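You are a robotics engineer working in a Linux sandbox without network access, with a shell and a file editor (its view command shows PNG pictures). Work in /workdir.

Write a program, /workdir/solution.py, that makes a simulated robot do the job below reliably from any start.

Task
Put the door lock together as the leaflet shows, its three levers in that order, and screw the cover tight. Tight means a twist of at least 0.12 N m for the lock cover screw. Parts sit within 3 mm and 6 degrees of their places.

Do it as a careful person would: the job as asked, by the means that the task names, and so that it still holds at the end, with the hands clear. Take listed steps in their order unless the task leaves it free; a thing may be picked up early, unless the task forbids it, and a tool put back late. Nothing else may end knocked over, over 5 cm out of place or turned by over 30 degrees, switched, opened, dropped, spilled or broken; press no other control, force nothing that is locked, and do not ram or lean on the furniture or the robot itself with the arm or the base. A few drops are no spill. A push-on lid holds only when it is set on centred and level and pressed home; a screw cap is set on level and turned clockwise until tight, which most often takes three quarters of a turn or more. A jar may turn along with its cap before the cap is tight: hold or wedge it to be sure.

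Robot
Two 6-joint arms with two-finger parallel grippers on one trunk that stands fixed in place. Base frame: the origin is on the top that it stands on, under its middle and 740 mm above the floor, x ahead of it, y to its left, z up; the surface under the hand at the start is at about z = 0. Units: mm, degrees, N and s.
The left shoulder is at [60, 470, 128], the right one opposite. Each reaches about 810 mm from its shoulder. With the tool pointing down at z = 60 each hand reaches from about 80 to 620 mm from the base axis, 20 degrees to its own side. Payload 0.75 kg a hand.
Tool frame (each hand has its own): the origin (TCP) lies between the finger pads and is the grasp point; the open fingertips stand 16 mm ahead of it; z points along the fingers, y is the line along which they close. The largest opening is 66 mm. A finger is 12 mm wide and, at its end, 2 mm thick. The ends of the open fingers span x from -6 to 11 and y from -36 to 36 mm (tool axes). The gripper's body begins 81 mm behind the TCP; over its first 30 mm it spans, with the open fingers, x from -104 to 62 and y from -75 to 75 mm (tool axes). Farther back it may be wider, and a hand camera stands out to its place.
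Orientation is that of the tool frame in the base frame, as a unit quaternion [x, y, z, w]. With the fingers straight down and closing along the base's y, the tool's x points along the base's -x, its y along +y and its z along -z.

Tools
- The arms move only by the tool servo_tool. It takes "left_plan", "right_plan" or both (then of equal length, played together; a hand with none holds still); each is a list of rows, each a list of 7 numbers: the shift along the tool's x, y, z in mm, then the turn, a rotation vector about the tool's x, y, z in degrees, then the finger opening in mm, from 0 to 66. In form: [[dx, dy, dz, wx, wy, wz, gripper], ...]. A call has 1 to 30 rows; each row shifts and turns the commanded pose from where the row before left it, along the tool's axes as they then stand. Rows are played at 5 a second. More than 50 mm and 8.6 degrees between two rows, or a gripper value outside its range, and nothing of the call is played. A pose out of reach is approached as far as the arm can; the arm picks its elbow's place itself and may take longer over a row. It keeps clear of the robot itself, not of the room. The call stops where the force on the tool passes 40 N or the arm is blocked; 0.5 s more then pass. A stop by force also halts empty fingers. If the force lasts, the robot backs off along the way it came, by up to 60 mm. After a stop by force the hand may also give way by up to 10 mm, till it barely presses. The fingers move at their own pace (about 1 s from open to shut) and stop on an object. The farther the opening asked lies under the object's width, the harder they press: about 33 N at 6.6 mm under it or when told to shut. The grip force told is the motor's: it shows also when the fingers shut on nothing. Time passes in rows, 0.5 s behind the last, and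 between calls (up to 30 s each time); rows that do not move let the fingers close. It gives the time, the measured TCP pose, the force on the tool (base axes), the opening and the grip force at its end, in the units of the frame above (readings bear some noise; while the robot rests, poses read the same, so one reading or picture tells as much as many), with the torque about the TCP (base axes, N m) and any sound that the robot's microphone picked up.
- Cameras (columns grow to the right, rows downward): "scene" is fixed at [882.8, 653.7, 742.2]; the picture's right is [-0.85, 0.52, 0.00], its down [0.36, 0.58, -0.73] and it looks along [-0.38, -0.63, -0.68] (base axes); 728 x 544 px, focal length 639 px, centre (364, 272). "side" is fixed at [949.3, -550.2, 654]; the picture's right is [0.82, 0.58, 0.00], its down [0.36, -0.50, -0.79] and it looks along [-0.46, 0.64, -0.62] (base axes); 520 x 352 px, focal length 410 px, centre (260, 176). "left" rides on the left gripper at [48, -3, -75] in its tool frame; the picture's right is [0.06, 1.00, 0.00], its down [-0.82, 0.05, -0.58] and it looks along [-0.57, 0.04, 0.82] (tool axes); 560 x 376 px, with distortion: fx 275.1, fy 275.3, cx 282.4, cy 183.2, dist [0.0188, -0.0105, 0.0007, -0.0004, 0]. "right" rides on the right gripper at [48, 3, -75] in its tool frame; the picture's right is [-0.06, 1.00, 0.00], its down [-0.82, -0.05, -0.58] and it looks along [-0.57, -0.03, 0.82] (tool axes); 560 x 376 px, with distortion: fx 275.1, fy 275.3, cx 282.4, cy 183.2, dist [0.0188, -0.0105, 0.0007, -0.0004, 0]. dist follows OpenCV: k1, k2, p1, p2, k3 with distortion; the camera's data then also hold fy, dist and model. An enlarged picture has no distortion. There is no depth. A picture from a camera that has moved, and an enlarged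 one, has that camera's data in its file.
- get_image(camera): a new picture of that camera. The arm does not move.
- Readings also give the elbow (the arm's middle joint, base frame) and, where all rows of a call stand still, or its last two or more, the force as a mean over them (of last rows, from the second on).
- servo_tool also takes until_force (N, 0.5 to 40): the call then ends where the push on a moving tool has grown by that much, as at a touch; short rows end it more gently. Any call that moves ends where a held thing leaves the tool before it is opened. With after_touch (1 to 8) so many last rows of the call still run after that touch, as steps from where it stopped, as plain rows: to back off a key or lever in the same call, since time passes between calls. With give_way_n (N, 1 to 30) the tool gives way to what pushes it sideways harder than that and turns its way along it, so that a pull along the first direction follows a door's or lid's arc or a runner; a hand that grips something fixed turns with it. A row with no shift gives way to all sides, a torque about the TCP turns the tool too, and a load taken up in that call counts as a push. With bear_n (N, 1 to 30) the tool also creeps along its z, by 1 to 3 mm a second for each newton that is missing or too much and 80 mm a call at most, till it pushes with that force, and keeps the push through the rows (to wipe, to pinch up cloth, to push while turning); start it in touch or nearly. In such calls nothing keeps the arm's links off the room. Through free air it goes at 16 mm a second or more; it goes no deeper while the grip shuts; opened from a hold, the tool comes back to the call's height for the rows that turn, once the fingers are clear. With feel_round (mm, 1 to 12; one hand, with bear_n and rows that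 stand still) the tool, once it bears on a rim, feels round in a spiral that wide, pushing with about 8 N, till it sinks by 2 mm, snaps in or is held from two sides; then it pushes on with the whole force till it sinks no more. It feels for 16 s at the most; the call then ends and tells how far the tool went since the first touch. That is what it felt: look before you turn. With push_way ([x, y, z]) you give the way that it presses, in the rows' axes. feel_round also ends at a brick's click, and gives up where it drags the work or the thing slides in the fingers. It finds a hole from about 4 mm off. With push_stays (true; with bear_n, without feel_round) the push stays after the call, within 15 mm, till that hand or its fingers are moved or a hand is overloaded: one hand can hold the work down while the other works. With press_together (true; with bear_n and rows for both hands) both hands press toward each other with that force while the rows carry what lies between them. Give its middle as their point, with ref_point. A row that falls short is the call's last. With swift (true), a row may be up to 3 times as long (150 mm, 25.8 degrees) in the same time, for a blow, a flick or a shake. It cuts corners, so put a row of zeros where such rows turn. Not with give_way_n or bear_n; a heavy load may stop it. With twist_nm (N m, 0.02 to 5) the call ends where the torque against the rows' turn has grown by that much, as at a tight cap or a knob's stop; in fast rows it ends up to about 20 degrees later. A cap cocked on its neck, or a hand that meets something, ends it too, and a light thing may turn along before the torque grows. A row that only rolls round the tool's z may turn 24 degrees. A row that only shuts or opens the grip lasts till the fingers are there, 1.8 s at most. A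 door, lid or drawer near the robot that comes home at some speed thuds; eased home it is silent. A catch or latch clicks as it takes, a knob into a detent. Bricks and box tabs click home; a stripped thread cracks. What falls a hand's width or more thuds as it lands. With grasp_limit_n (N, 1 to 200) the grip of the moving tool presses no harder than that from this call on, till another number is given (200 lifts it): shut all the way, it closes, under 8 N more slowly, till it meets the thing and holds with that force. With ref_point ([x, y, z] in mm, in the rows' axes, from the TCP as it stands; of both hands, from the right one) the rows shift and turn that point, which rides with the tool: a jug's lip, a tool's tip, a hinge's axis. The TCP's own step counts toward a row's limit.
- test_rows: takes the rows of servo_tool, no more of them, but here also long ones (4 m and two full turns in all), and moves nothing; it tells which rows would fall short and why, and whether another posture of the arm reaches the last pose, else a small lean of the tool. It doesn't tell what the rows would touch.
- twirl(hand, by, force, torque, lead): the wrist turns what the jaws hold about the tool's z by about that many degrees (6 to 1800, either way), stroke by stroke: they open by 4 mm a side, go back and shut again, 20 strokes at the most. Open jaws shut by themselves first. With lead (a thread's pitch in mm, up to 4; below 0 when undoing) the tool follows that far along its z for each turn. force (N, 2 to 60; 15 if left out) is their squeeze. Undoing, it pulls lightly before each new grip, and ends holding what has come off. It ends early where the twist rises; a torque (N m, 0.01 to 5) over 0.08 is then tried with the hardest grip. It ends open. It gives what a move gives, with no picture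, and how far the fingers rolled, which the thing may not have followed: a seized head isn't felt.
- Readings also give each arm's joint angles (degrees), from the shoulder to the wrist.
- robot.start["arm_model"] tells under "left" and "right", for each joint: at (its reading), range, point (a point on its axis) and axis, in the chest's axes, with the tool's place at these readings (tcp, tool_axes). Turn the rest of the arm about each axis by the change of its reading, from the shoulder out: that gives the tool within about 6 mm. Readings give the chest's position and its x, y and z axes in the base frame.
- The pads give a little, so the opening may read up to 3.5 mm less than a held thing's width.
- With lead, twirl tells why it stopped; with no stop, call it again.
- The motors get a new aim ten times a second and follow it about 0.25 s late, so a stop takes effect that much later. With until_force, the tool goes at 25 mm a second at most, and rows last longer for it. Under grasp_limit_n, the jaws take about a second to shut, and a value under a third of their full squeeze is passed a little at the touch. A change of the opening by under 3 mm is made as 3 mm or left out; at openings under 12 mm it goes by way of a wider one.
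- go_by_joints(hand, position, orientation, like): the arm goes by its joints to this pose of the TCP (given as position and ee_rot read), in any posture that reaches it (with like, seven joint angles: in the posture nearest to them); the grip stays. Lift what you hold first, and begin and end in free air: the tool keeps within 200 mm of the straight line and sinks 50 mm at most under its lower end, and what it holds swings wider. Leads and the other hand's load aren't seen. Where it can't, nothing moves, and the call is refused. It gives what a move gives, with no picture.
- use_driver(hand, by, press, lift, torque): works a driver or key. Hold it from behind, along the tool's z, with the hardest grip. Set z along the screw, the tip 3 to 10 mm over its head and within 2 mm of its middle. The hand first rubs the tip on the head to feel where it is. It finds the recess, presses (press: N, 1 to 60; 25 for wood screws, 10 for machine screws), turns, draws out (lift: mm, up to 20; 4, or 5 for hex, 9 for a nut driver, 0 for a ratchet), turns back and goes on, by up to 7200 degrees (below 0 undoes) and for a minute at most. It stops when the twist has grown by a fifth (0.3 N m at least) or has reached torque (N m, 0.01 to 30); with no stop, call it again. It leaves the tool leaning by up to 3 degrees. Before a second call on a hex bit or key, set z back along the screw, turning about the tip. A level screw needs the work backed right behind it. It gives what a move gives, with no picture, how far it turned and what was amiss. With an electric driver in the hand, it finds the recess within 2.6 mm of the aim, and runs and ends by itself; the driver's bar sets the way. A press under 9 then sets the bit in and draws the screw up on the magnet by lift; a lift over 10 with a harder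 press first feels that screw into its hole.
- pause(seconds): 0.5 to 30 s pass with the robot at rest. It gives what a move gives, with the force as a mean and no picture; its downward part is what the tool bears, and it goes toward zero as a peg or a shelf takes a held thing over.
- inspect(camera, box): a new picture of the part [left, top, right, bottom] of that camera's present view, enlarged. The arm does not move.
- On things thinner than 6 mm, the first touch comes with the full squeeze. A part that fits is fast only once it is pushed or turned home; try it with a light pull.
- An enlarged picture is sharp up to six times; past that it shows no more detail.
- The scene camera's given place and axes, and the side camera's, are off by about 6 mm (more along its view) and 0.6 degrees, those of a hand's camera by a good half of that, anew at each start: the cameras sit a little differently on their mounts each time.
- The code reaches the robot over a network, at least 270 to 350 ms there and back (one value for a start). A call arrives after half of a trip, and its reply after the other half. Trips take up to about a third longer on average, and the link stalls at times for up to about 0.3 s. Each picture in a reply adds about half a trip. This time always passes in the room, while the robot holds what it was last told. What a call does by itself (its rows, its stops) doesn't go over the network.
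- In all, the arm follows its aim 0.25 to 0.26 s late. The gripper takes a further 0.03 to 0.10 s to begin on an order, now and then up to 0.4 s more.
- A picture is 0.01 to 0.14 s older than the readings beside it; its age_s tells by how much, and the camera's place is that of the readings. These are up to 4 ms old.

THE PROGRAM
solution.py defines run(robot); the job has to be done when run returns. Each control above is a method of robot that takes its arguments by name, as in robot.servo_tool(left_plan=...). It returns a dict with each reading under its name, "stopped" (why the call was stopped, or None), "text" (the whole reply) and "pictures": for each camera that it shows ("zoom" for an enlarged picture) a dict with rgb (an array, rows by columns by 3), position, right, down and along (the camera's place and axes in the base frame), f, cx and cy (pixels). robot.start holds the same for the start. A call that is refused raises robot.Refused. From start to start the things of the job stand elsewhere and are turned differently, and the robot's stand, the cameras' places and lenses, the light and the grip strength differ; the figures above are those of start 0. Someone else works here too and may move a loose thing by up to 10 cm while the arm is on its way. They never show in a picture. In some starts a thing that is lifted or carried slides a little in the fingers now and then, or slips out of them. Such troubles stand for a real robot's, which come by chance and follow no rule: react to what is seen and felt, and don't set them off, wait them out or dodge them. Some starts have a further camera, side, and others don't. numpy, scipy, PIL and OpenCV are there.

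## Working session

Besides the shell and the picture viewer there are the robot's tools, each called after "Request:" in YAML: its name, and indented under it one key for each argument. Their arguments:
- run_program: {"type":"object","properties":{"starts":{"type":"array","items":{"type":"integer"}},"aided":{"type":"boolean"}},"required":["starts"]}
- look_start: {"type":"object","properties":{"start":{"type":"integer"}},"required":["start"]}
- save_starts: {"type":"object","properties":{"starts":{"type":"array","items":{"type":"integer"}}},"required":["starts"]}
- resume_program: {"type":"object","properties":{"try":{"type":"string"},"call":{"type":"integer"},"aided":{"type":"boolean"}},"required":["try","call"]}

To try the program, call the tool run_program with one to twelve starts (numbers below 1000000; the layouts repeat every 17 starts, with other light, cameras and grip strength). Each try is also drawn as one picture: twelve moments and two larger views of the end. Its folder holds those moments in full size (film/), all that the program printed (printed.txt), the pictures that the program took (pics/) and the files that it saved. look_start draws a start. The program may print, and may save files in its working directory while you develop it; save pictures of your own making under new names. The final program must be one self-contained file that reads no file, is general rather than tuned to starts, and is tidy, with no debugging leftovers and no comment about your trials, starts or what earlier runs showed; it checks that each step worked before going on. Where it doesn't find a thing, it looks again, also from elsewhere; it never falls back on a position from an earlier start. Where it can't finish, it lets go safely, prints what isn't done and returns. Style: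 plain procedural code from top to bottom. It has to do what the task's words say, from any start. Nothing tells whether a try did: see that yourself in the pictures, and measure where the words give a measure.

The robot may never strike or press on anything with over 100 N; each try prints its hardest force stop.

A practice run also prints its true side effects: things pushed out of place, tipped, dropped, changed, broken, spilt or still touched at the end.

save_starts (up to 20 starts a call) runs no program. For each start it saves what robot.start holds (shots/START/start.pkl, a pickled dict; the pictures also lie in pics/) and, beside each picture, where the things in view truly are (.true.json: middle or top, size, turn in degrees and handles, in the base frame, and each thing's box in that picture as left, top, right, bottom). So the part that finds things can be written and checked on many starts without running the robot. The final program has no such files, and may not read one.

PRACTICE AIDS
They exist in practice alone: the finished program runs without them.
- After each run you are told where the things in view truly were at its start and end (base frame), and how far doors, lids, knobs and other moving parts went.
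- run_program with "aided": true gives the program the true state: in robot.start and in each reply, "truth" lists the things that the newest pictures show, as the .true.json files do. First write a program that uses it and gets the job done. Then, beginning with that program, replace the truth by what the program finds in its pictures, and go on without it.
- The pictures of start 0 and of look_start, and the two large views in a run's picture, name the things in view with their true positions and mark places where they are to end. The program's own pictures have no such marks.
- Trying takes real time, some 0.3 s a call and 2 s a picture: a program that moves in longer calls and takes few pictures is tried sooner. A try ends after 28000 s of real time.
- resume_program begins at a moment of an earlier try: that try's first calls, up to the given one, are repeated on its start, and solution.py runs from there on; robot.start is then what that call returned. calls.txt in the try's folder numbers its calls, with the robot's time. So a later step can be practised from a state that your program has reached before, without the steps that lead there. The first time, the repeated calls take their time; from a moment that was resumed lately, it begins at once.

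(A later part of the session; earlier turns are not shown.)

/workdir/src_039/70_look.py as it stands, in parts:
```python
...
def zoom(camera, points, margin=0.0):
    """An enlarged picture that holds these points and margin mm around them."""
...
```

Request:
run_program:
  starts: [233,234,235,236,237,3400,5101,8503,17004,34006,51008,68010]
  aided: false

```text
start 233: the program ran to its end; ended at 1388 s after 948 calls; force stops 0; side effects: none; picture: runs/039_start233/film.png
truly, at the start (base frame, mm): rim lock case middle [423.0, 36.0, 25.0], turned 3.0 degrees; latch bolt middle [372.0, -265.0, 16.0], turned 130.0 degrees; latch spring middle [578.0, -179.0, 15.0], turned 177.0 degrees; spindle follower middle [514.0, -122.0, 9.0], turned 90.0 degrees; dead bolt middle [574.0, -129.0, 16.0], turned 61.0 degrees; brass lock lever middle [560.0, -290.0, 19.0], turned 88.0 degrees; blued lock lever middle [515.0, -289.0, 19.0], turned 88.0 degrees; copper lock lever middle [605.0, -291.0, 19.0], turned 88.0 degrees; lock cover middle [606.0, 211.0, 17.0], turned 105.0 degrees; lock cover screw middle [441.0, 232.0, 13.0], turned -109.0 degrees; short screwdriver middle [391.0, 325.0, 57.0], turned -82.0 degrees; lock leaflet middle [179.0, 10.0, 133.0], turned 90.0 degrees; lock cover board middle [468.0, 271.0, 23.0], turned 92.0 degrees
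truly, at the end (base frame, mm): rim lock case middle [356.0, 72.0, 25.0], turned 83.0 degrees; latch bolt middle [330.0, 43.0, 35.0], turned 83.0 degrees; latch spring middle [333.0, 111.0, 33.0], turned -97.0 degrees; spindle follower middle [355.0, 74.0, 36.0], turned 130.0 degrees; dead bolt middle [378.0, 42.0, 36.0], turned 83.0 degrees; brass lock lever middle [381.0, 63.0, 33.0], turned 82.0 degrees; blued lock lever middle [381.0, 64.0, 36.0], turned 83.0 degrees; copper lock lever middle [381.0, 63.0, 39.0], turned 83.0 degrees; lock cover middle [356.0, 71.0, 51.0], turned 83.0 degrees; lock cover screw middle [350.0, 40.0, 43.0], turned 22.0 degrees; short screwdriver middle [393.0, 333.0, 57.0], turned -98.0 degrees; laser level middle [230.0, 870.0, 95.0], turned -90.0 degrees; lock cover board middle [468.0, 277.0, 23.0], turned 91.0 degrees; lock parts board middle [501.0, -236.0, 9.0], turned 88.0 degrees
truly, parts that move: laser level switch turns from -10 (shut) to 10 (open) degrees: -10 at the start, -10 to -10 on the way, -10 at the end

start 234: the program ran to its end; ended at 1728 s after 1156 calls; force stops 0; side effects: none; picture: runs/039_start234/film.png
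truly, at the start (base frame, mm): rim lock case middle [520.0, 28.0, 25.0], turned -80.0 degrees; latch bolt middle [352.0, -331.0, 16.0], turned -20.0 degrees; latch spring middle [545.0, -221.0, 14.0], turned 2.0 degrees; spindle follower middle [634.0, -249.0, 8.0], turned 78.0 degrees; dead bolt middle [387.0, -247.0, 20.0], turned 157.0 degrees; brass lock lever middle [518.0, -303.0, 19.0], turned 81.0 degrees; blued lock lever middle [474.0, -296.0, 19.0], turned 81.0 degrees; copper lock lever middle [562.0, -310.0, 19.0], turned 81.0 degrees; lock cover middle [566.0, 251.0, 20.0], turned 144.0 degrees; lock cover screw middle [404.0, 299.0, 13.0], turned -161.0 degrees; lock cover screw middle [439.0, 189.0, 4.0], turned -121.0 degrees; lock leaflet middle [163.0, -50.0, 133.0], turned 90.0 degrees; short screwdriver middle [386.0, 369.0, 57.0], turned -92.0 degrees; lock cover board middle [453.0, 303.0, 23.0], turned 83.0 degrees; lock parts board middle [467.0, -243.0, 9.0], turned 81.0 degrees
truly, at the end (base frame, mm): rim lock case middle [362.0, 67.0, 25.0], turned 63.0 degrees; latch bolt middle [328.0, 48.0, 35.0], turned 63.0 degrees; latch spring middle [355.0, 111.0, 33.0], turned 63.0 degrees; spindle follower middle [361.0, 69.0, 36.0], turned -71.0 degrees; dead bolt middle [373.0, 31.0, 36.0], turned 63.0 degrees; brass lock lever middle [383.0, 50.0, 33.0], turned 63.0 degrees; blued lock lever middle [383.0, 50.0, 36.0], turned 63.0 degrees; copper lock lever middle [383.0, 50.0, 39.0], turned 62.0 degrees; lock cover middle [361.0, 66.0, 51.0], turned 63.0 degrees; lock cover screw middle [345.0, 39.0, 43.0], turned -20.0 degrees; lock cover screw middle [397.0, 109.0, 43.0], turned 34.0 degrees; short screwdriver middle [386.0,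 370.0, 57.0], turned -102.0 degrees; lock cover board middle [451.0, 304.0, 23.0], turned 83.0 degrees; laser level middle [230.0, 870.0, 95.0], turned -90.0 degrees; lock parts board middle [467.0, -245.0, 9.0], turned 81.0 degrees

start 235: the program ran to its end; ended at 1315 s after 902 calls; force stops 0; side effects: none; picture: runs/039_start235/film.png
truly, at the start (base frame, mm): rim lock case middle [506.0, 77.0, 25.0], turned 175.0 degrees; latch bolt middle [357.0, -243.0, 16.0], turned 89.0 degrees; latch spring middle [589.0, -177.0, 14.0], turned -76.0 degrees; spindle follower middle [472.0, -178.0, 17.0], turned 107.0 degrees; dead bolt middle [377.0, -82.0, 18.0], turned -153.0 degrees; brass lock lever middle [514.0, -251.0, 19.0], turned 83.0 degrees; blued lock lever middle [469.0, -245.0, 19.0], turned 83.0 degrees; copper lock lever middle [559.0, -256.0, 19.0], turned 83.0 degrees; lock cover middle [597.0, 352.0, 20.0], turned -50.0 degrees; lock cover screw middle [438.0, 386.0, 13.0], turned -34.0 degrees; lock leaflet middle [179.0, 39.0, 133.0], turned 96.0 degrees; short screwdriver middle [403.0, 433.0, 57.0], turned -87.0 degrees; lock cover board middle [476.0, 373.0, 23.0], turned 88.0 degrees
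truly, at the end (base frame, mm): rim lock case middle [350.0, 80.0, 25.0], turned 90.0 degrees; latch bolt middle [329.0, 48.0, 35.0], turned 90.0 degrees; spindle follower middle [348.0, 82.0, 36.0], turned 136.0 degrees; dead bolt middle [376.0, 54.0, 36.0], turned 90.0 degrees; brass lock lever middle [376.0, 75.0, 33.0], turned 89.0 degrees; blued lock lever middle [376.0, 75.0, 36.0], turned 90.0 degrees; copper lock lever middle [376.0, 75.0, 39.0], turned 89.0 degrees; lock cover middle [350.0, 80.0, 51.0], turned 90.0 degrees; short screwdriver middle [401.0, 432.0, 57.0], turned -91.0 degrees; lock cover board middle [473.0, 374.0, 23.0], turned 88.0 degrees; laser level middle [230.0, 920.0, 95.0], turned -90.0 degrees; lock parts board middle [464.0, -191.0, 9.0], turned 84.0 degrees

start 236: the program ran to its end; ended at 1636 s after 1034 calls; force stops 0; side effects: none; picture: runs/039_start236/film.png
truly, at the start (base frame, mm): rim lock case middle [499.0, 16.0, 25.0], turned -15.0 degrees; latch bolt middle [242.0, -247.0, 7.0], turned -94.0 degrees; latch spring middle [394.0, -162.0, 14.0], turned -56.0 degrees; spindle follower middle [462.0, -157.0, 17.0], turned -58.0 degrees; dead bolt middle [490.0, -225.0, 20.0], turned -159.0 degrees; brass lock lever middle [531.0, -310.0, 19.0], turned 91.0 degrees; blued lock lever middle [486.0, -311.0, 19.0], turned 91.0 degrees; copper lock lever middle [576.0, -308.0, 19.0], turned 91.0 degrees; lock cover middle [551.0, 375.0, 21.0], turned -85.0 degrees; lock cover screw middle [520.0, 228.0, 13.0], turned -35.0 degrees; lock cover screw middle [582.0, 262.0, 13.0], turned -54.0 degrees; lock leaflet middle [199.0, 60.0, 133.0], turned 86.0 degrees; lock parts board middle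 [469.0, -259.0, 9.0], turned 91.0 degrees; short screwdriver middle [402.0, 351.0, 57.0], turned -82.0 degrees; lock cover board middle [479.0, 298.0, 23.0], turned 93.0 degrees
truly, at the end (base frame, mm): rim lock case middle [386.0, 74.0, 25.0], turned 65.0 degrees; latch bolt middle [352.0, 53.0, 35.0], turned 65.0 degrees; latch spring middle [377.0, 119.0, 33.0], turned 65.0 degrees; spindle follower middle [385.0, 76.0, 36.0], turned 111.0 degrees; dead bolt middle [398.0, 39.0, 36.0], turned 65.0 degrees; brass lock lever middle [408.0, 57.0, 33.0], turned 68.0 degrees; blued lock lever middle [408.0, 58.0, 36.0], turned 65.0 degrees; copper lock lever middle [408.0, 58.0, 39.0], turned 66.0 degrees; lock cover middle [386.0, 74.0, 51.0], turned 65.0 degrees; lock cover screw middle [370.0, 46.0, 43.0], turned 10.0 degrees; lock cover screw middle [419.0, 118.0, 43.0], turned 27.0 degrees; short screwdriver middle [401.0, 353.0, 57.0], turned -97.0 degrees; laser level middle [230.0, 870.0, 95.0], turned -90.0 degrees; lock cover board middle [477.0, 300.0, 23.0], turned 93.0 degrees; lock parts board middle [468.0, -259.0, 9.0], turned 91.0 degrees

start 237: the program ran to its end; ended at 1582 s after 1033 calls; force stops 0; side effects: none; picture: runs/039_start237/film.png
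truly, at the start (base frame, mm): rim lock case middle [440.0, 33.0, 25.0], turned 12.0 degrees; latch bolt middle [329.0, -243.0, 15.0], turned 143.0 degrees; latch spring middle [585.0, -164.0, 14.0], turned 9.0 degrees; spindle follower middle [504.0, -227.0, 17.0], turned 28.0 degrees; dead bolt middle [441.0, -256.0, 25.0], turned 113.0 degrees; brass lock lever middle [554.0, -265.0, 19.0], turned 113.0 degrees; blued lock lever middle [512.0, -282.0, 19.0], turned 113.0 degrees; copper lock lever middle [595.0, -247.0, 19.0], turned 113.0 degrees; lock cover middle [604.0, 376.0, 21.0], turned -146.0 degrees; lock cover screw middle [483.0, 307.0, 13.0], turned -29.0 degrees; lock cover screw middle [548.0, 195.0, 4.0], turned -64.0 degrees; lock leaflet middle [177.0, 83.0, 133.0], turned 89.0 degrees; short screwdriver middle [421.0, 347.0, 57.0], turned -78.0 degrees; lock cover board middle [501.0, 300.0, 23.0], turned 97.0 degrees; lock parts board middle [478.0, -240.0, 9.0], turned 113.0 degrees
truly, at the end (base frame, mm): rim lock case middle [357.0, 72.0, 25.0], turned 75.0 degrees; latch bolt middle [327.0, 46.0, 35.0], turned 75.0 degrees; spindle follower middle [356.0, 75.0, 36.0], turned -59.0 degrees; dead bolt middle [375.0, 40.0, 36.0], turned 75.0 degrees; brass lock lever middle [381.0, 60.0, 33.0], turned 76.0 degrees; blued lock lever middle [381.0, 60.0, 36.0], turned 76.0 degrees; copper lock lever middle [381.0, 60.0, 39.0], turned 76.0 degrees; lock cover middle [356.0, 72.0, 51.0], turned 75.0 degrees; lock cover screw middle [382.0, 121.0, 43.0], turned -51.0 degrees; short screwdriver middle [419.0, 349.0, 57.0], turned -65.0 degrees; laser level middle [230.0, 870.0, 95.0], turned -90.0 degrees; lock cover board middle [501.0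, 300.0, 23.0], turned 97.0 degrees; lock parts board middle [478.0, -241.0, 9.0], turned 113.0 degrees

start 3400: the program ran to its end; ended at 1638 s after 1066 calls; force stops 0; side effects: none; picture: runs/039_start3400/film.png
truly, at the start (base frame, mm): rim lock case middle [482.0, 22.0, 25.0], turned -151.0 degrees; latch bolt middle [326.0, -237.0, 14.0], turned 140.0 degrees; latch spring middle [382.0, -165.0, 14.0], turned 77.0 degrees; spindle follower middle [405.0, -319.0, 17.0], turned -101.0 degrees; dead bolt middle [430.0, -220.0, 25.0], turned 90.0 degrees; brass lock lever middle [530.0, -272.0, 19.0], turned 90.0 degrees; blued lock lever middle [485.0, -272.0, 19.0], turned 90.0 degrees; copper lock lever middle [575.0, -272.0, 19.0], turned 90.0 degrees; lock cover middle [500.0, 390.0, 19.0], turned -101.0 degrees; lock cover screw middle [483.0, 269.0, 13.0], turned 119.0 degrees; lock cover screw middle [458.0, 172.0, 4.0], turned 117.0 degrees; lock leaflet middle [179.0, 97.0, 133.0], turned 91.0 degrees; short screwdriver middle [380.0, 346.0, 57.0], turned -78.0 degrees; lock cover board middle [461.0, 299.0, 23.0], turned 97.0 degrees; lock parts board middle [470.0, -220.0, 9.0], turned 90.0 degrees
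truly, at the end (base frame, mm): rim lock case middle [368.0, 83.0, 25.0], turned 174.0 degrees; latch bolt middle [397.0, 57.0, 35.0], turned 174.0 degrees; latch spring middle [329.0, 60.0, 33.0], turned -6.0 degrees; spindle follower middle [366.0, 81.0, 36.0], turned 40.0 degrees; dead bolt middle [396.0, 105.0, 36.0], turned 174.0 degrees; brass lock lever middle [376.0, 108.0, 33.0], turned 173.0 degrees; blued lock lever middle [375.0, 107.0, 36.0], turned 171.0 degrees; copper lock lever middle [375.0, 107.0, 39.0], turned 171.0 degrees; lock cover middle [368.0, 83.0, 51.0], turned 173.0 degrees; lock cover screw middle [399.0, 77.0, 43.0], turned 22.0 degrees; lock cover screw middle [316.0, 101.0, 43.0], turned -172.0 degrees; short screwdriver middle [381.0, 345.0, 57.0], turned -73.0 degrees; lock cover board middle [461.0, 298.0, 23.0], turned 97.0 degrees; laser level middle [230.0, 870.0, 95.0], turned -90.0 degrees; lock parts board middle [470.0, -220.0, 9.0], turned 90.0 degrees

start 5101: the program ran to its end; ended at 1762 s after 1156 calls; force stops 0; side effects: none; picture: runs/039_start5101/film.png
truly, at the start (base frame, mm): rim lock case middle [441.0, -27.0, 25.0], turned 94.0 degrees; latch bolt middle [370.0, -244.0, 16.0], turned -81.0 degrees; latch spring middle [434.0, -394.0, 5.0], turned -4.0 degrees; spindle follower middle [507.0, -259.0, 17.0], turned 126.0 degrees; dead bolt middle [495.0, -170.0, 17.0], turned 166.0 degrees; brass lock lever middle [533.0, -329.0, 19.0], turned 84.0 degrees; blued lock lever middle [488.0, -325.0, 19.0], turned 84.0 degrees; copper lock lever middle [577.0, -334.0, 19.0], turned 84.0 degrees; lock cover middle [551.0, 199.0, 23.0], turned -59.0 degrees; lock cover screw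 middle [451.0, 340.0, 12.0], turned 77.0 degrees; lock cover screw middle [436.0, 218.0, 13.0], turned -137.0 degrees; lock leaflet middle [200.0, 57.0, 133.0], turned 92.0 degrees; short screwdriver middle [392.0, 279.0, 57.0], turned -71.0 degrees; lock cover board middle [477.0, 242.0, 23.0], turned 103.0 degrees; lock parts board middle [479.0, -271.0, 9.0], turned 84.0 degrees
truly, at the end (base frame, mm): rim lock case middle [402.0, 56.0, 25.0], turned -175.0 degrees; latch bolt middle [436.0, 37.0, 35.0], turned -175.0 degrees; dead bolt middle [426.0, 85.0, 36.0], turned -175.0 degrees; brass lock lever middle [405.0, 83.0, 33.0], turned -176.0 degrees; blued lock lever middle [405.0, 83.0, 36.0], turned -175.0 degrees; copper lock lever middle [405.0, 83.0, 39.0], turned -175.0 degrees; lock cover middle [402.0, 56.0, 51.0], turned -175.0 degrees; lock cover screw middle [348.0, 64.0, 43.0], turned 26.0 degrees; short screwdriver middle [394.0, 293.0, 57.0], turned -71.0 degrees; laser level middle [230.0, 820.0, 95.0], turned -90.0 degrees; lock cover board middle [477.0, 251.0, 23.0], turned 101.0 degrees; lock parts board middle [479.0, -271.0, 9.0], turned 84.0 degrees

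start 8503: the program ran to its end; ended at 2016 s after 1404 calls; force stops 0; side effects: none; picture: runs/039_start8503/film.png
truly, at the start (base frame, mm): rim lock case middle [505.0, 41.0, 25.0], turned -29.0 degrees; latch bolt middle [323.0, -205.0, 11.0], turned 80.0 degrees; latch spring middle [397.0, -239.0, 14.0], turned 19.0 degrees; spindle follower middle [497.0, -177.0, 17.0], turned 166.0 degrees; dead bolt middle [577.0, -199.0, 18.0], turned -88.0 degrees; brass lock lever middle [508.0, -317.0, 19.0], turned 83.0 degrees; blued lock lever middle [464.0, -312.0, 19.0], turned 83.0 degrees; copper lock lever middle [553.0, -322.0, 19.0], turned 83.0 degrees; lock cover middle [606.0, 347.0, 19.0], turned 110.0 degrees; lock cover screw middle [456.0, 307.0, 13.0], turned -36.0 degrees; lock cover screw middle [459.0, 358.0, 13.0], turned -179.0 degrees; lock leaflet middle [180.0, -93.0, 133.0], turned 92.0 degrees; short screwdriver middle [410.0, 339.0, 57.0], turned -88.0 degrees; lock cover board middle [482.0, 279.0, 23.0], turned 87.0 degrees; lock parts board middle [455.0, -259.0, 9.0], turned 83.0 degrees
truly, at the end (base frame, mm): rim lock case middle [447.0, -69.0, 25.0], turned -5.0 degrees; latch bolt middle [424.0, -45.0, 35.0], turned -5.0 degrees; latch spring middle [409.0, -407.0, 5.0], turned -180.0 degrees; spindle follower middle [449.0, -67.0, 36.0], turned -139.0 degrees; dead bolt middle [577.0, -200.0, 18.0], turned -88.0 degrees; brass lock lever middle [508.0, -318.0, 19.0], turned 83.0 degrees; blued lock lever middle [463.0, -313.0, 19.0], turned 83.0 degrees; copper lock lever middle [553.0, -323.0, 19.0], turned 83.0 degrees; lock cover middle [606.0, 347.0, 19.0], turned 110.0 degrees; lock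 cover screw middle [456.0, 307.0, 13.0], turned -36.0 degrees; lock cover screw middle [459.0, 358.0, 13.0], turned -179.0 degrees; short screwdriver middle [410.0, 339.0, 57.0], turned -88.0 degrees; laser level middle [230.0, 870.0, 95.0], turned -90.0 degrees; lock cover board middle [482.0, 279.0, 23.0], turned 87.0 degrees; lock parts board middle [455.0, -259.0, 9.0], turned 83.0 degrees
Not done: fitting the spring; fitting the dead bolt; fitting the brass lever; fitting the blued lever; fitting the copper lever; fitting the cover; fitting the first screw; fitting the second screw; tightening the screws; putting the driver back (the spring does not go down into its seat).

start 17004: the program ran to its end; ended at 2186 s after 1363 calls; force stops 0; side effects: none; picture: runs/039_start17004/film.png
truly, at the start (base frame, mm): rim lock case middle [498.0, -6.0, 25.0], turned -13.0 degrees; latch bolt middle [287.0, -359.0, 14.0], turned 26.0 degrees; latch spring middle [438.0, -207.0, 14.0], turned -26.0 degrees; spindle follower middle [504.0, -170.0, 8.0], turned 33.0 degrees; dead bolt middle [363.0, -175.0, 13.0], turned 178.0 degrees; brass lock lever middle [495.0, -343.0, 19.0], turned 88.0 degrees; blued lock lever middle [450.0, -342.0, 19.0], turned 88.0 degrees; copper lock lever middle [540.0, -344.0, 19.0], turned 88.0 degrees; lock cover middle [606.0, 325.0, 20.0], turned 64.0 degrees; lock cover screw middle [515.0, 193.0, 13.0], turned -7.0 degrees; lock cover screw middle [463.0, 214.0, 13.0], turned -177.0 degrees; lock leaflet middle [171.0, -81.0, 133.0], turned 87.0 degrees; short screwdriver middle [412.0, 316.0, 57.0], turned -79.0 degrees; lock parts board middle [437.0, -289.0, 9.0], turned 88.0 degrees; lock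 cover board middle [492.0, 267.0, 23.0], turned 95.0 degrees
truly, at the end (base frame, mm): rim lock case middle [342.0, 43.0, 25.0], turned 81.0 degrees; latch bolt middle [316.0, 14.0, 35.0], turned 82.0 degrees; spindle follower middle [340.0, 45.0, 36.0], turned -53.0 degrees; dead bolt middle [364.0, 13.0, 36.0], turned 81.0 degrees; brass lock lever middle [367.0, 33.0, 33.0], turned 80.0 degrees; blued lock lever middle [367.0, 33.0, 36.0], turned 81.0 degrees; copper lock lever middle [366.0, 33.0, 39.0], turned 79.0 degrees; lock cover middle [343.0, 43.0, 51.0], turned 81.0 degrees; lock cover screw middle [336.0, 11.0, 44.0], turned 45.0 degrees; lock cover screw middle [363.0, 94.0, 43.0], turned 29.0 degrees; short screwdriver middle [411.0, 316.0, 57.0], turned -88.0 degrees; laser level middle [230.0, 820.0, 95.0], turned -90.0 degrees; lock parts board middle [432.0, -289.0, 9.0], turned 89.0 degrees; lock cover board middle [490.0, 267.0, 23.0], turned 95.0 degrees

start 34006: the program ran to its end; ended at 1928 s after 1467 calls; force stops 0; side effects: none; picture: runs/039_start34006/film.png
truly, at the start (base frame, mm): rim lock case middle [508.0, 24.0, 25.0], turned -168.0 degrees; latch bolt middle [329.0, -244.0, 16.0], turned -160.0 degrees; latch spring middle [539.0, -228.0, 14.0], turned 97.0 degrees; spindle follower middle [528.0, -152.0, 17.0], turned -92.0 degrees; dead bolt middle [401.0, -149.0, 17.0], turned 129.0 degrees; brass lock lever middle [522.0, -293.0, 19.0], turned 73.0 degrees; blued lock lever middle [479.0, -280.0, 19.0], turned 73.0 degrees; copper lock lever middle [565.0, -306.0, 19.0], turned 73.0 degrees; lock cover middle [537.0, 288.0, 24.0], turned 92.0 degrees; lock cover screw middle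 [595.0, 173.0, 4.0], turned -160.0 degrees; lock cover screw middle [464.0, 365.0, 13.0], turned 82.0 degrees; short screwdriver middle [401.0, 341.0, 57.0], turned -83.0 degrees; lock leaflet middle [192.0, 141.0, 133.0], turned 93.0 degrees; lock cover board middle [477.0, 287.0, 23.0], turned 92.0 degrees
truly, at the end (base frame, mm): rim lock case middle [419.0, 2.0, 25.0], turned 5.0 degrees; latch bolt middle [393.0, 21.0, 35.0], turned 5.0 degrees; latch spring middle [290.0, -212.0, 5.0], turned 0.0 degrees; spindle follower middle [421.0, 4.0, 36.0], turned 51.0 degrees; dead bolt middle [400.0, -149.0, 17.0], turned 129.0 degrees; brass lock lever middle [521.0, -293.0, 19.0], turned 73.0 degrees; blued lock lever middle [478.0, -280.0, 19.0], turned 73.0 degrees; copper lock lever middle [564.0, -306.0, 19.0], turned 73.0 degrees; lock cover middle [537.0, 288.0, 24.0], turned 92.0 degrees; lock cover screw middle [595.0, 173.0, 4.0], turned -160.0 degrees; lock cover screw middle [464.0, 365.0, 13.0], turned 82.0 degrees; short screwdriver middle [401.0, 341.0, 57.0], turned -83.0 degrees; lock cover board middle [477.0, 287.0, 23.0], turned 92.0 degrees; laser level middle [230.0, 870.0, 95.0], turned -90.0 degrees; lock parts board middle [478.0, -226.0, 9.0], turned 73.0 degrees
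truly, parts that move: laser level switch turns from -10 (shut) to 10 (open) degrees: -10 at the start, -10 to -10 on the way, -10 at the end
Not done: fitting the spring; fitting the dead bolt; fitting the brass lever; fitting the blued lever; fitting the copper lever; fitting the cover; fitting the first screw; fitting the second screw; tightening the screws; putting the driver back (the spring does not go down into its seat).

start 51008: the program ran to its end; ended at 1408 s after 934 calls; force stops 0; side effects: none; picture: runs/039_start51008/film.png
truly, at the start (base frame, mm): rim lock case middle [474.0, 86.0, 25.0], turned -3.0 degrees; latch bolt middle [254.0, -174.0, 7.0], turned -102.0 degrees; latch spring middle [508.0, -115.0, 14.0], turned -130.0 degrees; spindle follower middle [461.0, -128.0, 17.0], turned 4.0 degrees; dead bolt middle [578.0, -127.0, 18.0], turned -25.0 degrees; brass lock lever middle [562.0, -253.0, 19.0], turned 93.0 degrees; blued lock lever middle [518.0, -255.0, 19.0], turned 93.0 degrees; copper lock lever middle [607.0, -250.0, 19.0], turned 93.0 degrees; lock cover middle [555.0, 308.0, 24.0], turned 118.0 degrees; lock cover screw middle [444.0, 319.0, 13.0], turned -111.0 degrees; lock leaflet middle [198.0, 134.0, 133.0], turned 99.0 degrees; short screwdriver middle [408.0, 416.0, 57.0], turned -86.0 degrees; lock cover board middle [481.0, 358.0, 23.0], turned 89.0 degrees; lock parts board middle [500.0, -204.0, 9.0], turned 93.0 degrees
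truly, at the end (base frame, mm): rim lock case middle [411.0, 144.0, 25.0], turned 91.0 degrees; latch bolt middle [390.0, 111.0, 35.0], turned 91.0 degrees; spindle follower middle [410.0, 146.0, 36.0], turned 137.0 degrees; dead bolt middle [437.0, 118.0, 36.0], turned 91.0 degrees; brass lock lever middle [437.0, 139.0, 33.0], turned 91.0 degrees; blued lock lever middle [438.0, 139.0, 36.0], turned 91.0 degrees; copper lock lever middle [438.0, 139.0, 39.0], turned 91.0 degrees; lock cover middle [411.0, 145.0, 51.0], turned 91.0 degrees; short screwdriver middle [407.0, 416.0, 57.0], turned -86.0 degrees; lock cover board middle [482.0, 359.0, 23.0], turned 89.0 degrees; laser level switch middle [230.0, 920.0, 147.0], turned to -10.0 degrees (shut -10.0, open 10.0); laser level middle [230.0, 920.0, 95.0], turned -90.0 degrees; lock parts board middle [500.0, -204.0, 9.0], turned 93.0 degrees
truly, parts that move: laser level switch turns from -10 (shut) to 10 (open) degrees: -10 at the start, -10 to -10 on the way, -10 at the end

start 68010: the program ran to its end; ended at 1652 s after 1099 calls; force stops 0; side effects: none; picture: runs/039_start68010/film.png
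truly, at the start (base frame, mm): rim lock case middle [509.0, 35.0, 25.0], turned -40.0 degrees; latch bolt middle [308.0, -267.0, 13.0], turned -3.0 degrees; latch spring middle [393.0, -154.0, 14.0], turned 18.0 degrees; spindle follower middle [408.0, -230.0, 17.0], turned -81.0 degrees; dead bolt middle [439.0, -182.0, 17.0], turned 94.0 degrees; brass lock lever middle [525.0, -293.0, 19.0], turned 94.0 degrees; blued lock lever middle [480.0, -296.0, 19.0], turned 94.0 degrees; copper lock lever middle [570.0, -289.0, 19.0], turned 94.0 degrees; lock cover middle [566.0, 372.0, 22.0], turned -26.0 degrees; lock cover screw middle [588.0, 260.0, 13.0], turned -56.0 degrees; lock cover screw middle [441.0, 369.0, 13.0], turned 135.0 degrees; lock leaflet middle [200.0, 142.0, 133.0], turned 89.0 degrees; short screwdriver middle [389.0, 356.0, 57.0], turned -76.0 degrees; lock parts board middle [461.0, -245.0, 9.0], turned 94.0 degrees; lock cover board middle [471.0, 312.0, 23.0], turned 99.0 degrees
truly, at the end (base frame, mm): rim lock case middle [414.0, 128.0, 25.0], turned 9.0 degrees; latch bolt middle [379.0, 144.0, 35.0], turned 9.0 degrees; latch spring middle [445.0, 160.0, 33.0], turned 8.0 degrees; spindle follower middle [416.0, 130.0, 36.0], turned 49.0 degrees; dead bolt middle [392.0, 98.0, 36.0], turned 9.0 degrees; brass lock lever middle [413.0, 102.0, 33.0], turned 8.0 degrees; blued lock lever middle [413.0, 102.0, 36.0], turned 8.0 degrees; copper lock lever middle [413.0, 102.0, 39.0], turned 8.0 degrees; lock cover middle [414.0, 128.0, 51.0], turned 9.0 degrees; lock cover screw middle [382.0, 125.0, 43.0], turned -66.0 degrees; short screwdriver middle [389.0, 359.0, 57.0], turned -86.0 degrees; lock cover board middle [470.0,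 314.0, 23.0], turned 99.0 degrees; laser level middle [230.0, 870.0, 95.0], turned -90.0 degrees; lock parts board middle [461.0, -245.0, 9.0], turned 94.0 degrees
```

```bash
cd /workdir
ls runs/039_start8503 runs/039_start8503/film | tr '\n' ' '; ls runs/039_start8503/pics | wc -l; ls runs/039_start8503/pics | sed -n '5,400p' | grep png | tr '\n' ' ' | cut -c1-600; echo; sed -n 1,6p runs/039_start8503/calls.txt; python - <<'E'
import json,glob
print(open(sorted(glob.glob('/workdir/runs/039_start8503/pics/*zoom.json'))[5]).read()[:600])
E
```

```text
runs/039_start8503: calls.txt film film.png pics printed.txt solution.py  runs/039_start8503/film: 00_0s.png 01_46s.png 02_101s.png 03_190s.png 04_295s.png 05_459s.png 06_734s.png 07_906s.png 08_1121s.png 09_1382s.png 10_1703s.png 11_2016s.png 986
000_scene.png 000_side.png 004_zoom.png 006_zoom.png 012_zoom.png 014_zoom.png 017_zoom.png 018_zoom.png 019_zoom.png 020_zoom.png 021_zoom.png 022_zoom.png 024_zoom.png 025_zoom.png 026_zoom.png 027_zoom.png 028_zoom.png 029_zoom.png 031_zoom.png 032_zoom.png 033_zoom.png 034_zoom.png 035_zoom.png 036_zoom.png 038_zoom.png 039_zoom.png 040_zoom.png 041_zoom.png 042_zoom.png 044_zoom.png 045_zoom.png 046_zoom.png 047_zoom.png 048_zoom.png 049_zoom.png 050_zoom.png 051_zoom.png 053_zoom.png 054_zoom.png 055_zoom.png 056_zoom.png 057_zoom.png 058_zoom.png 059_zoom.png 061_zoom.png 062_zoom.png 0

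1 4.4 s servo_tool
2 5.4 s servo_tool
3 5.8 s inspect
4 9.9 s servo_tool
5 10.2 s inspect
6 12.1 s servo_tool
{"position": [830.6, 685.5, 720.9], "right": [-0.9186, 0.3952, 0.0], "down": [0.2656, 0.6174, -0.7405], "along": [-0.2927, -0.6802, -0.6721], "f": 1542.5, "cx": 305.6, "cy": 222.9, "age_s": 0.028}
```

View /workdir/runs/039_start8503/film.png

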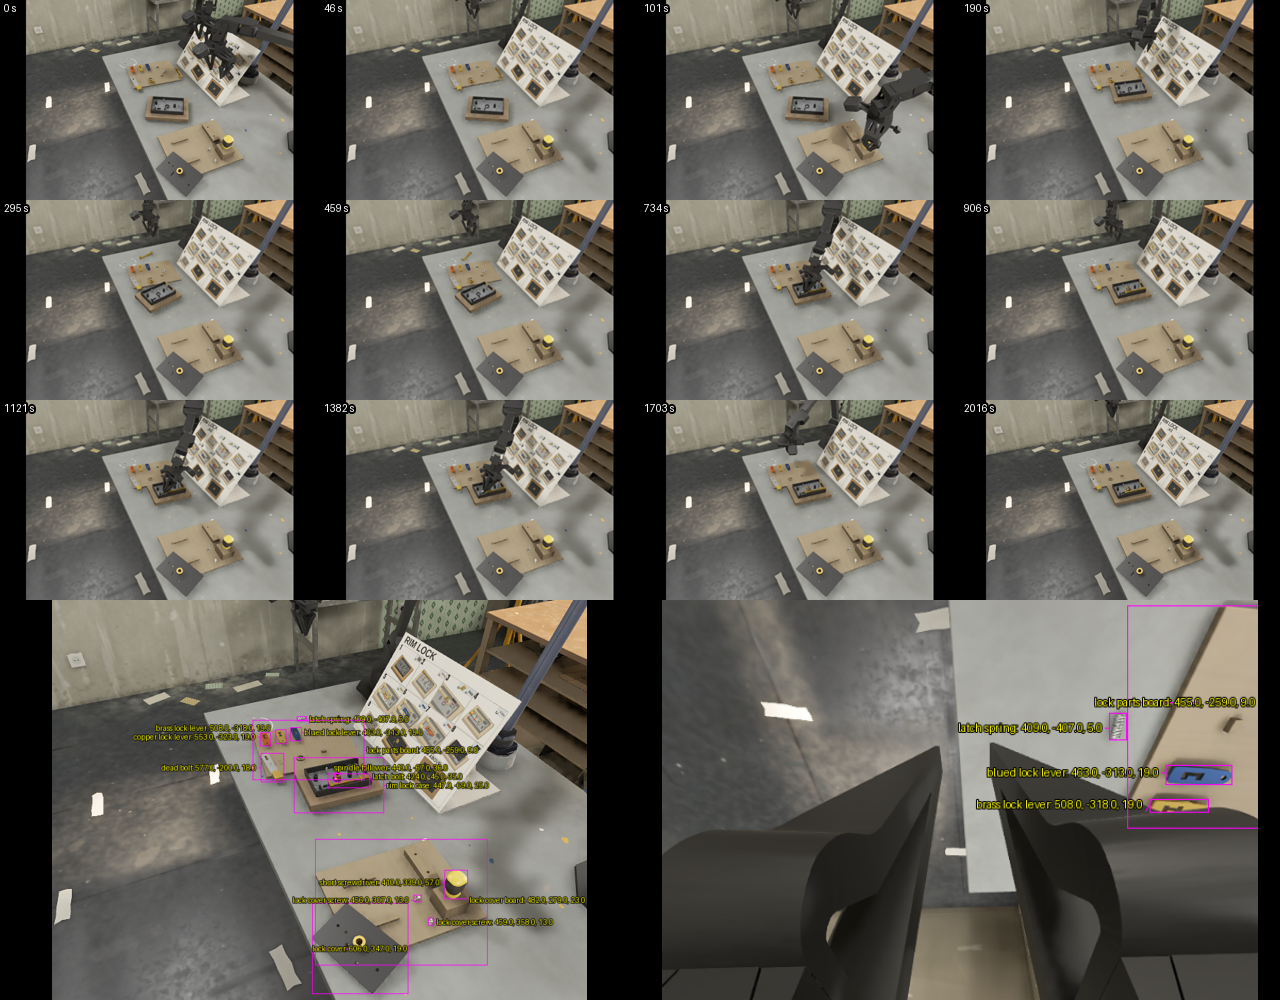

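```bash
cd /workdir && cat src/90_run.py && cat src/84_seat.py
```

```text
# ---------------------------------------------------------------- the job


def hand_for(name):
    """The hand that is to fit a thing."""
    if name not in state:
        return "left" if name in ("cover", "driver", *SCREWS) else "right"
    return nearer_hand((2 * place(name) + place("case"))[:3, 3] / 3)


def choose_grip(hand, name, spot):
    """The best grip on a thing, and what each grip would cost from the next time that it is put down."""
    plans = [seat_costs(hand, name)]
    grip = best_grip(hand, name, GRIPS[name], plans[0])
    while grip["cost"] > len(plans) * TOLL + 1.5 and len(plans) < 4:
        plans.append(detour_costs(hand, name, spot, plans[-1]))
        grip = best_grip(hand, name, GRIPS[name], plans[-1])
    return grip, plans[-2:][0]


def shift_about(hand, name, fumbles):
    """Get a thing that offers no proper grip to lie better: take the case away from it, pinch it anyhow, or rake it."""
    T = place(name)
    beside = apart(MODELS[name], T, MODELS["case"], place("case"), 50) < 50 and not over("case", T[:3, 3])
    if beside and name not in now["hemmed"]:
        now["fumbles"][name] = fumbles
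        return now["hemmed"].add(name)
    grip = dict(best_grip(hand, name, rough_grips(name), 0), least=0.8)
    if grip["cost"] == np.inf or fumbles % 2:
        rake(hand, name)
    pick(hand, name, grip)
    set_aside(hand, name)


def bring_in(hand, name):
    """Pick a thing up and seat it; where no grip serves for both, put it down so that it lies better."""
    look_over(place(name)[:3, 3], hand=hand)
    look_at_furniture(hand, place(name)[:3, 3], 40)
    examine(hand, name)
    if judge(name):
        return
    spot, fumbles = free_spot(hand, name), now["fumbles"].get(name, 0)
    grip, later = choose_grip(hand, name, spot)
    now["fumbles"][name] = fumbles + 1
    if grip["cost"] == np.inf or fumbles % 4 > 1:
        return shift_about(hand, name, fumbles)
    pick(hand, name, grip)
    cost, seating, drop = seat_plan(hand, name, seatings(name))
    detour, T = put_plan(hand, name, spot, later) if cost > TOLL else (np.inf, None)
    if detour < cost:
        put_down(hand, name, T)
    elif cost == np.inf:
        raise Trouble("the %s cannot be seated as it lies in the fingers" % name)
    else:
        insert(hand, name, seating, drop)
        review(hand, name)


def fit_part(name):
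    """Have a part in its seat. Tells whether it has been seen there."""
    locate("case")
    locate(name)
    if not seated(name):
        hand = hand_for(name)
        bring_case(hand, [other for other in PARTS[min(PARTS.index(name), 8):] if hand_for(other) == hand])
        if name != "cover" or over("case", place(name)[:3, 3]) or check_inside():
            bring_in(hand, name)
    return seated(name)


def check_inside():
    """Before the cover hides them, see that the parts which nothing holds down are still in their seats."""
    doubtful = [name for name in ("latch", "follower", "spring", LEVERS[-1]) if seated(name)]
    for distance, lean in ((230, 0), (170, 32)):
        if doubtful:
            hand = look_over(place("case")[:3, 3] + 30 * UP, distance, lean)
            insist(hand, "case", 0.42, adrift("case", 2, 2))
            doubtful = [name for name in doubtful
                        if not (look_at(hand, name, 0.42, adrift(name, 1, 3)) and judge(name))]
    now["missed"].update({name: place(name)[:3, 3] for name in doubtful})
    return all(map(fit_part, PARTS[:7]))


def fit_screw(name):
    """Stand a screw in its hole and run it down. Tells whether its head has been seen on the cover."""
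    if not (fit_part("cover") and fit_part(name)):
        return False
    if standing(name) > 0.5:
        hand = hand_for("driver")
        bring_case(hand, SCREWS)
        run_down(hand, name)
    return seated(name) and standing(name) < 0.5


def stow_driver():
    """Have the driver stand in its block."""
    if "driver" in now["missed"]:
        now["missed"]["tool board"] = place("tool board")[:3, 3]
        locate("tool board")
        block = (place("tool board") @ SEATS["driver"])[:3, 3]
        if find_in_seat("driver", look_over(block + 50 * UP), block):
            del now["missed"]["driver"]
    locate("driver")
    if not seated("driver"):
        bring_in(nearer_hand(place("driver")[:3, 3]), "driver")
    return seated("driver")


def tighten_screws():
    """Fetch the driver, give each screw its twist and put the driver back."""
    if not (all(map(fit_screw, SCREWS)) and stow_driver()):
        return False
    hand = hand_for("driver")
    bring_case(hand, SCREWS)
    make_way_for(hand)
    grip = best_grip(hand, "driver", GRIPS["driver"], FROM_BEHIND)
    if grip["cost"] == np.inf:
        miss("driver", "offers the %s hand no grip" % hand)
    pick(hand, "driver", grip)
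    for screw in SCREWS * 4:
        if screw not in now["tight"] and drive(hand, screw) >= TWIST:
            now["tight"].add(screw)
    recover()
    return len(now["tight"]) == len(SCREWS)


def recover():
    """Set down what a hand still holds and bring both hands clear."""
    for hand in HANDS:
        load = load_of(hand)
        if load and width_of(hand) < 0.5:
            now["missed"][load] = place(load)[:3, 3]
            forget(load)
        elif load:
            glide(hand, shift(0, 0, max(75 - corners_of(load)[:, 2].min(), 0)) @ tip(hand), 8, free=False)
            set_aside(hand, load)
        if not load_of(hand) and room(gripper(width_of(hand)), tip(hand), surroundings()) < 15:
            let_go(hand, max(width_of(hand) + 6, opening[hand]))


def set_aside(hand, name):
    """Put the driver into its block if it will go, and anything else down on a free spot as best the hand can."""
    if name == "driver" and now["fumbles"].get(name, 0) < 3:
        now["fumbles"][name] = now["fumbles"].get(name, 0) + 1
        locate("tool board")
        if seat_plan(hand, name, SEATS[name][None])[0] < np.inf:
            now["witnesses"].discard(other_hand(hand))
            insert(hand, name, SEATS[name], 0)
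            return review(hand, name)
    spot = free_spot(hand, name)
    T = put_plan(hand, name, spot, np.zeros(len(GRIPS[name][0])))[1]
    if T is None:
        T = spot @ on_bench(name, frame(place(name)[:3, :3]))
        T = shift(0, 0, max(2 - apply(T @ inv(state[name]), gripper(width_of(hand))["corners"])[:, 2].min(), 0)) @ T
    put_down(hand, name, T)


def withdraw():
    """Bring both hands clear of the work."""
    for hand in HANDS:
        park(hand)
    return True


def persist(step, *arguments, tries=20, seconds=1200):
    """Repeat a step until it tells that its work is done. Gives None then, else the reason for its failure."""
    reason, end = "it did not come right", now["reading"]["time_s"] + seconds
    while tries and now["reading"]["time_s"] < end:
        tries -= 1
        try:
            recover()
            if step(*arguments):
                return None
        except Exception as trouble:
            reason = trouble
    return reason


STEPS = [("finding the parts", survey), *[("fitting the " + name, fit_part, name) for name in PARTS[:8]],
         *[("fitting the " + name, fit_screw, name) for name in SCREWS],
         ("tightening the screws", tighten_screws), ("putting the driver back", stow_driver)]


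def run(robot):
    wake(robot)
    for k, (_, step, *arguments) in enumerate(STEPS):
        reason = persist(step, *arguments)
        if reason:
            print("Not done: %s (%s)." % ("; ".join(title for title, *_ in STEPS[k:]), reason))
            break
    if persist(withdraw, tries=4):
        print("Not done: bringing the hands clear.")
# ---------------------------------------------------------------- bringing a thing to its seat

# The height above its seat at which a thing first meets its base, and how far off its seat it may be left.
ENTRIES = {"latch": 15, "follower": 4.6, "spring": 12.3, "dead bolt": 22, **dict(zip(LEVERS, (19, 16, 13))),
           "cover": 6.2, **dict.fromkeys(SCREWS, 5.2), "driver": 36}
SLACK = {**dict.fromkeys(PARTS, (2.4, 5)), "latch": (2, 5), "follower": (2.4, 3.2), "spring": (2.8, 6),
         "cover": (2, 1.6), **dict.fromkeys(SCREWS, (2.5, 12)), "driver": (8, 14)}
LANDED = 2.6    # a thing that stops less than this above its goal has arrived


def seat_plan(hand, name, options):
    """The cost, pose and drop of the best of these ways to seat a thing as it lies in the fingers."""
    grip = inv(state[name])
    costs, choices = effort(hand, place(BASES[name]) @ options @ grip), []
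    for i in np.argsort(costs)[:4]:
        cost, drop = drop_for(name, options[i], grip, width_of(hand) + 1)
        choices.append((costs[i] + cost, options[i], drop))
    return min(choices, key=lambda item: item[0])


def look_at_seat(hand, name):
    """See the held thing and the base under it in the same light."""
    base = BASES[name]
    seat = corners_of(name, place(base) @ SEATS[name])
    check_load(hand, name)
    loosen(base, adrift(base, 0.2, 0.1))
    if name == "cover":
        seen = look_from_afar(name, base)
    else:
        view = zoom(hand, np.vstack([seat, corners_of("case")[8:16]]), 10) if base == "case" else zoom(hand, seat, 40)
        seen = observe(base, view, 0.42, adrift(base, 1, 1))
    if not seen:
        miss(base, "is not where it was")
    if name in SCREWS:
        look_from_afar(name, "cover")
        view = zoom(hand, np.vstack([seat, corners_of(name)]), 5)
        observe(name, view, 0.45)
        observe("cover", view, 0.55, adrift(base, 1, 0))


def look_from_afar(name, base):
    """See a thing together with its base by each camera that stands off. Tells whether any shows the base."""
    seen = False
    for camera in fixed_cameras() + list(now["witnesses"]):
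        view = zoom(camera, np.vstack([corners_of(name), corners_of(base)]), 8)
        seen |= observe(base, view, 0.48, adrift(whole(base), 1, 0.5))
        observe(name, view, 0.55 if name in SCREWS else 0.48)
    return seen


def sink(hand, goal, beyond):
    """Lower the hand to goal and this far beyond in short steps, bearing lightly and steering where it catches."""
    push, caught, left = np.zeros(2), 0, gap(goal, tip(hand))[2]
    while left > 0.7 - beyond and caught < (2 if left < LANDED else 5):
        height = max(left - 3.5 - min(caught, 1), -0.3 - beyond)
        play(hand, [readings_for(hand, shift(*push, height) @ goal)], free=False)
        off = gap(goal, tip(hand))
        push, caught = (push / 2, 0) if left - off[2] > 0.8 else ((push - 0.7 * off[:2]).clip(-4, 4), caught + 1)
        left = off[2]


def offsets_for(name):
    """How far along the case from its seat a part goes in, and is left.

    The latch goes in with its tail clear of the guides and is then drawn out; the spring goes midway between that
    tail and its stop."""
    if name == "spring" and "latch" in state:
        return (np.clip((inv(place("case")) @ place("latch") - SEATS["latch"])[0, 3], -1, 3) / 2,) * 2
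    return (1.3, -1.0) if name == "latch" else (0.0, 0.0)


def insert(hand, name, seating, drop):
    """Lower the held thing into its seat and let it go. Where it catches, look again and try a little aside."""
    def goal(height, aside=0j):
        return place(BASES[name]) @ shift(aside.real, aside.imag, height) @ seating @ inv(state[name])
    travel(hand, goal(ENTRIES[name] + 16))
    if name in SCREWS + ["cover"]:
        call_witness(hand, place(name)[:3, 3] - 20 * UP)
    look_at_seat(hand, name)
    entering, staying = offsets_for(name)
    for aside in entering + np.r_[0, 0, 1.6 * np.exp(2.5j * np.arange(5))]:
        glide(hand, goal(ENTRIES[name] + 5), 6, free=False)
        look_at_seat(hand, name)
        settle(hand, goal(ENTRIES[name] + 2.5, aside), 0.7, 1.5, 0.6, 10)
        sink(hand, goal(drop, aside), 0 if name in LEVERS else 1.5)
        look_at_seat(hand, name)
        if gap(goal(drop), tip(hand))[2] < LANDED:
            break
    else:
        raise Trouble("the %s does not go down into its seat" % name)
    if name in ("latch", "spring", "dead bolt"):
        settle(hand, goal(drop + gap(goal(drop), tip(hand))[2] + 0.2, staying), 0.7, 1.5, 2, 6, free=False)
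    let_go(hand, width_of(hand) + 5, BASES[name])


def nearest_seat(name):
    """Of the poses in which a thing is in its seat, the one most like the pose that it has."""
    T = inv(place(BASES[name])) @ place(name)
    return max((SEATS[name] @ alike for alike in ALIKE.get(name, [np.eye(4)])),
               key=lambda seat: (seat * T)[:3, :3].sum())


def seat_error(name):
    """How far a thing is from its seat, in mm and degrees; a screw or the driver may be lower."""
    step = gap(nearest_seat(name), inv(place(BASES[name])) @ place(name))
    if name in SCREWS + ["driver"]:
        return norm(step[:3].clip((-np.inf, -np.inf, 0))), angle(place(name)[:3, 2], UP)
    return norm(step[:3]), norm(step[4:] if name == "spring" else step[3:])


def judge(name):
    """Note whether a thing that has just been seen is in its seat; the cover is then one with the case."""
    now["home"].discard(name)
    if all(np.less(seat_error(name), SLACK[name])):
        now["home"].add(name)
        hand_over(name, BASES[name])
        if name == "cover":
            believe(name, SEATS[name], (0.2, 0.2, 0.1, 0.05, 0.05, 0.2), on="case")
    return name in now["home"]


def seated(name):
    return name in now["home"] and name not in now["missed"]


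def review(hand, name):
    """Look, with open fingers, at how a thing has come to rest on its base."""
    set_fingers(hand, 66, 4)
    if name == "cover":
        look_from_afar(name, "case")
        look_over(place(name)[:3, 3], 280, 25, hand)
    look_at(hand, BASES[name], 0.42, adrift(BASES[name], 1, 1))
    insist(hand, name, 0.42, adrift(name, 2, 5))
    if name in SCREWS or not judge(name):
        look_from_afar(name, BASES[name])
        judge(name)
```

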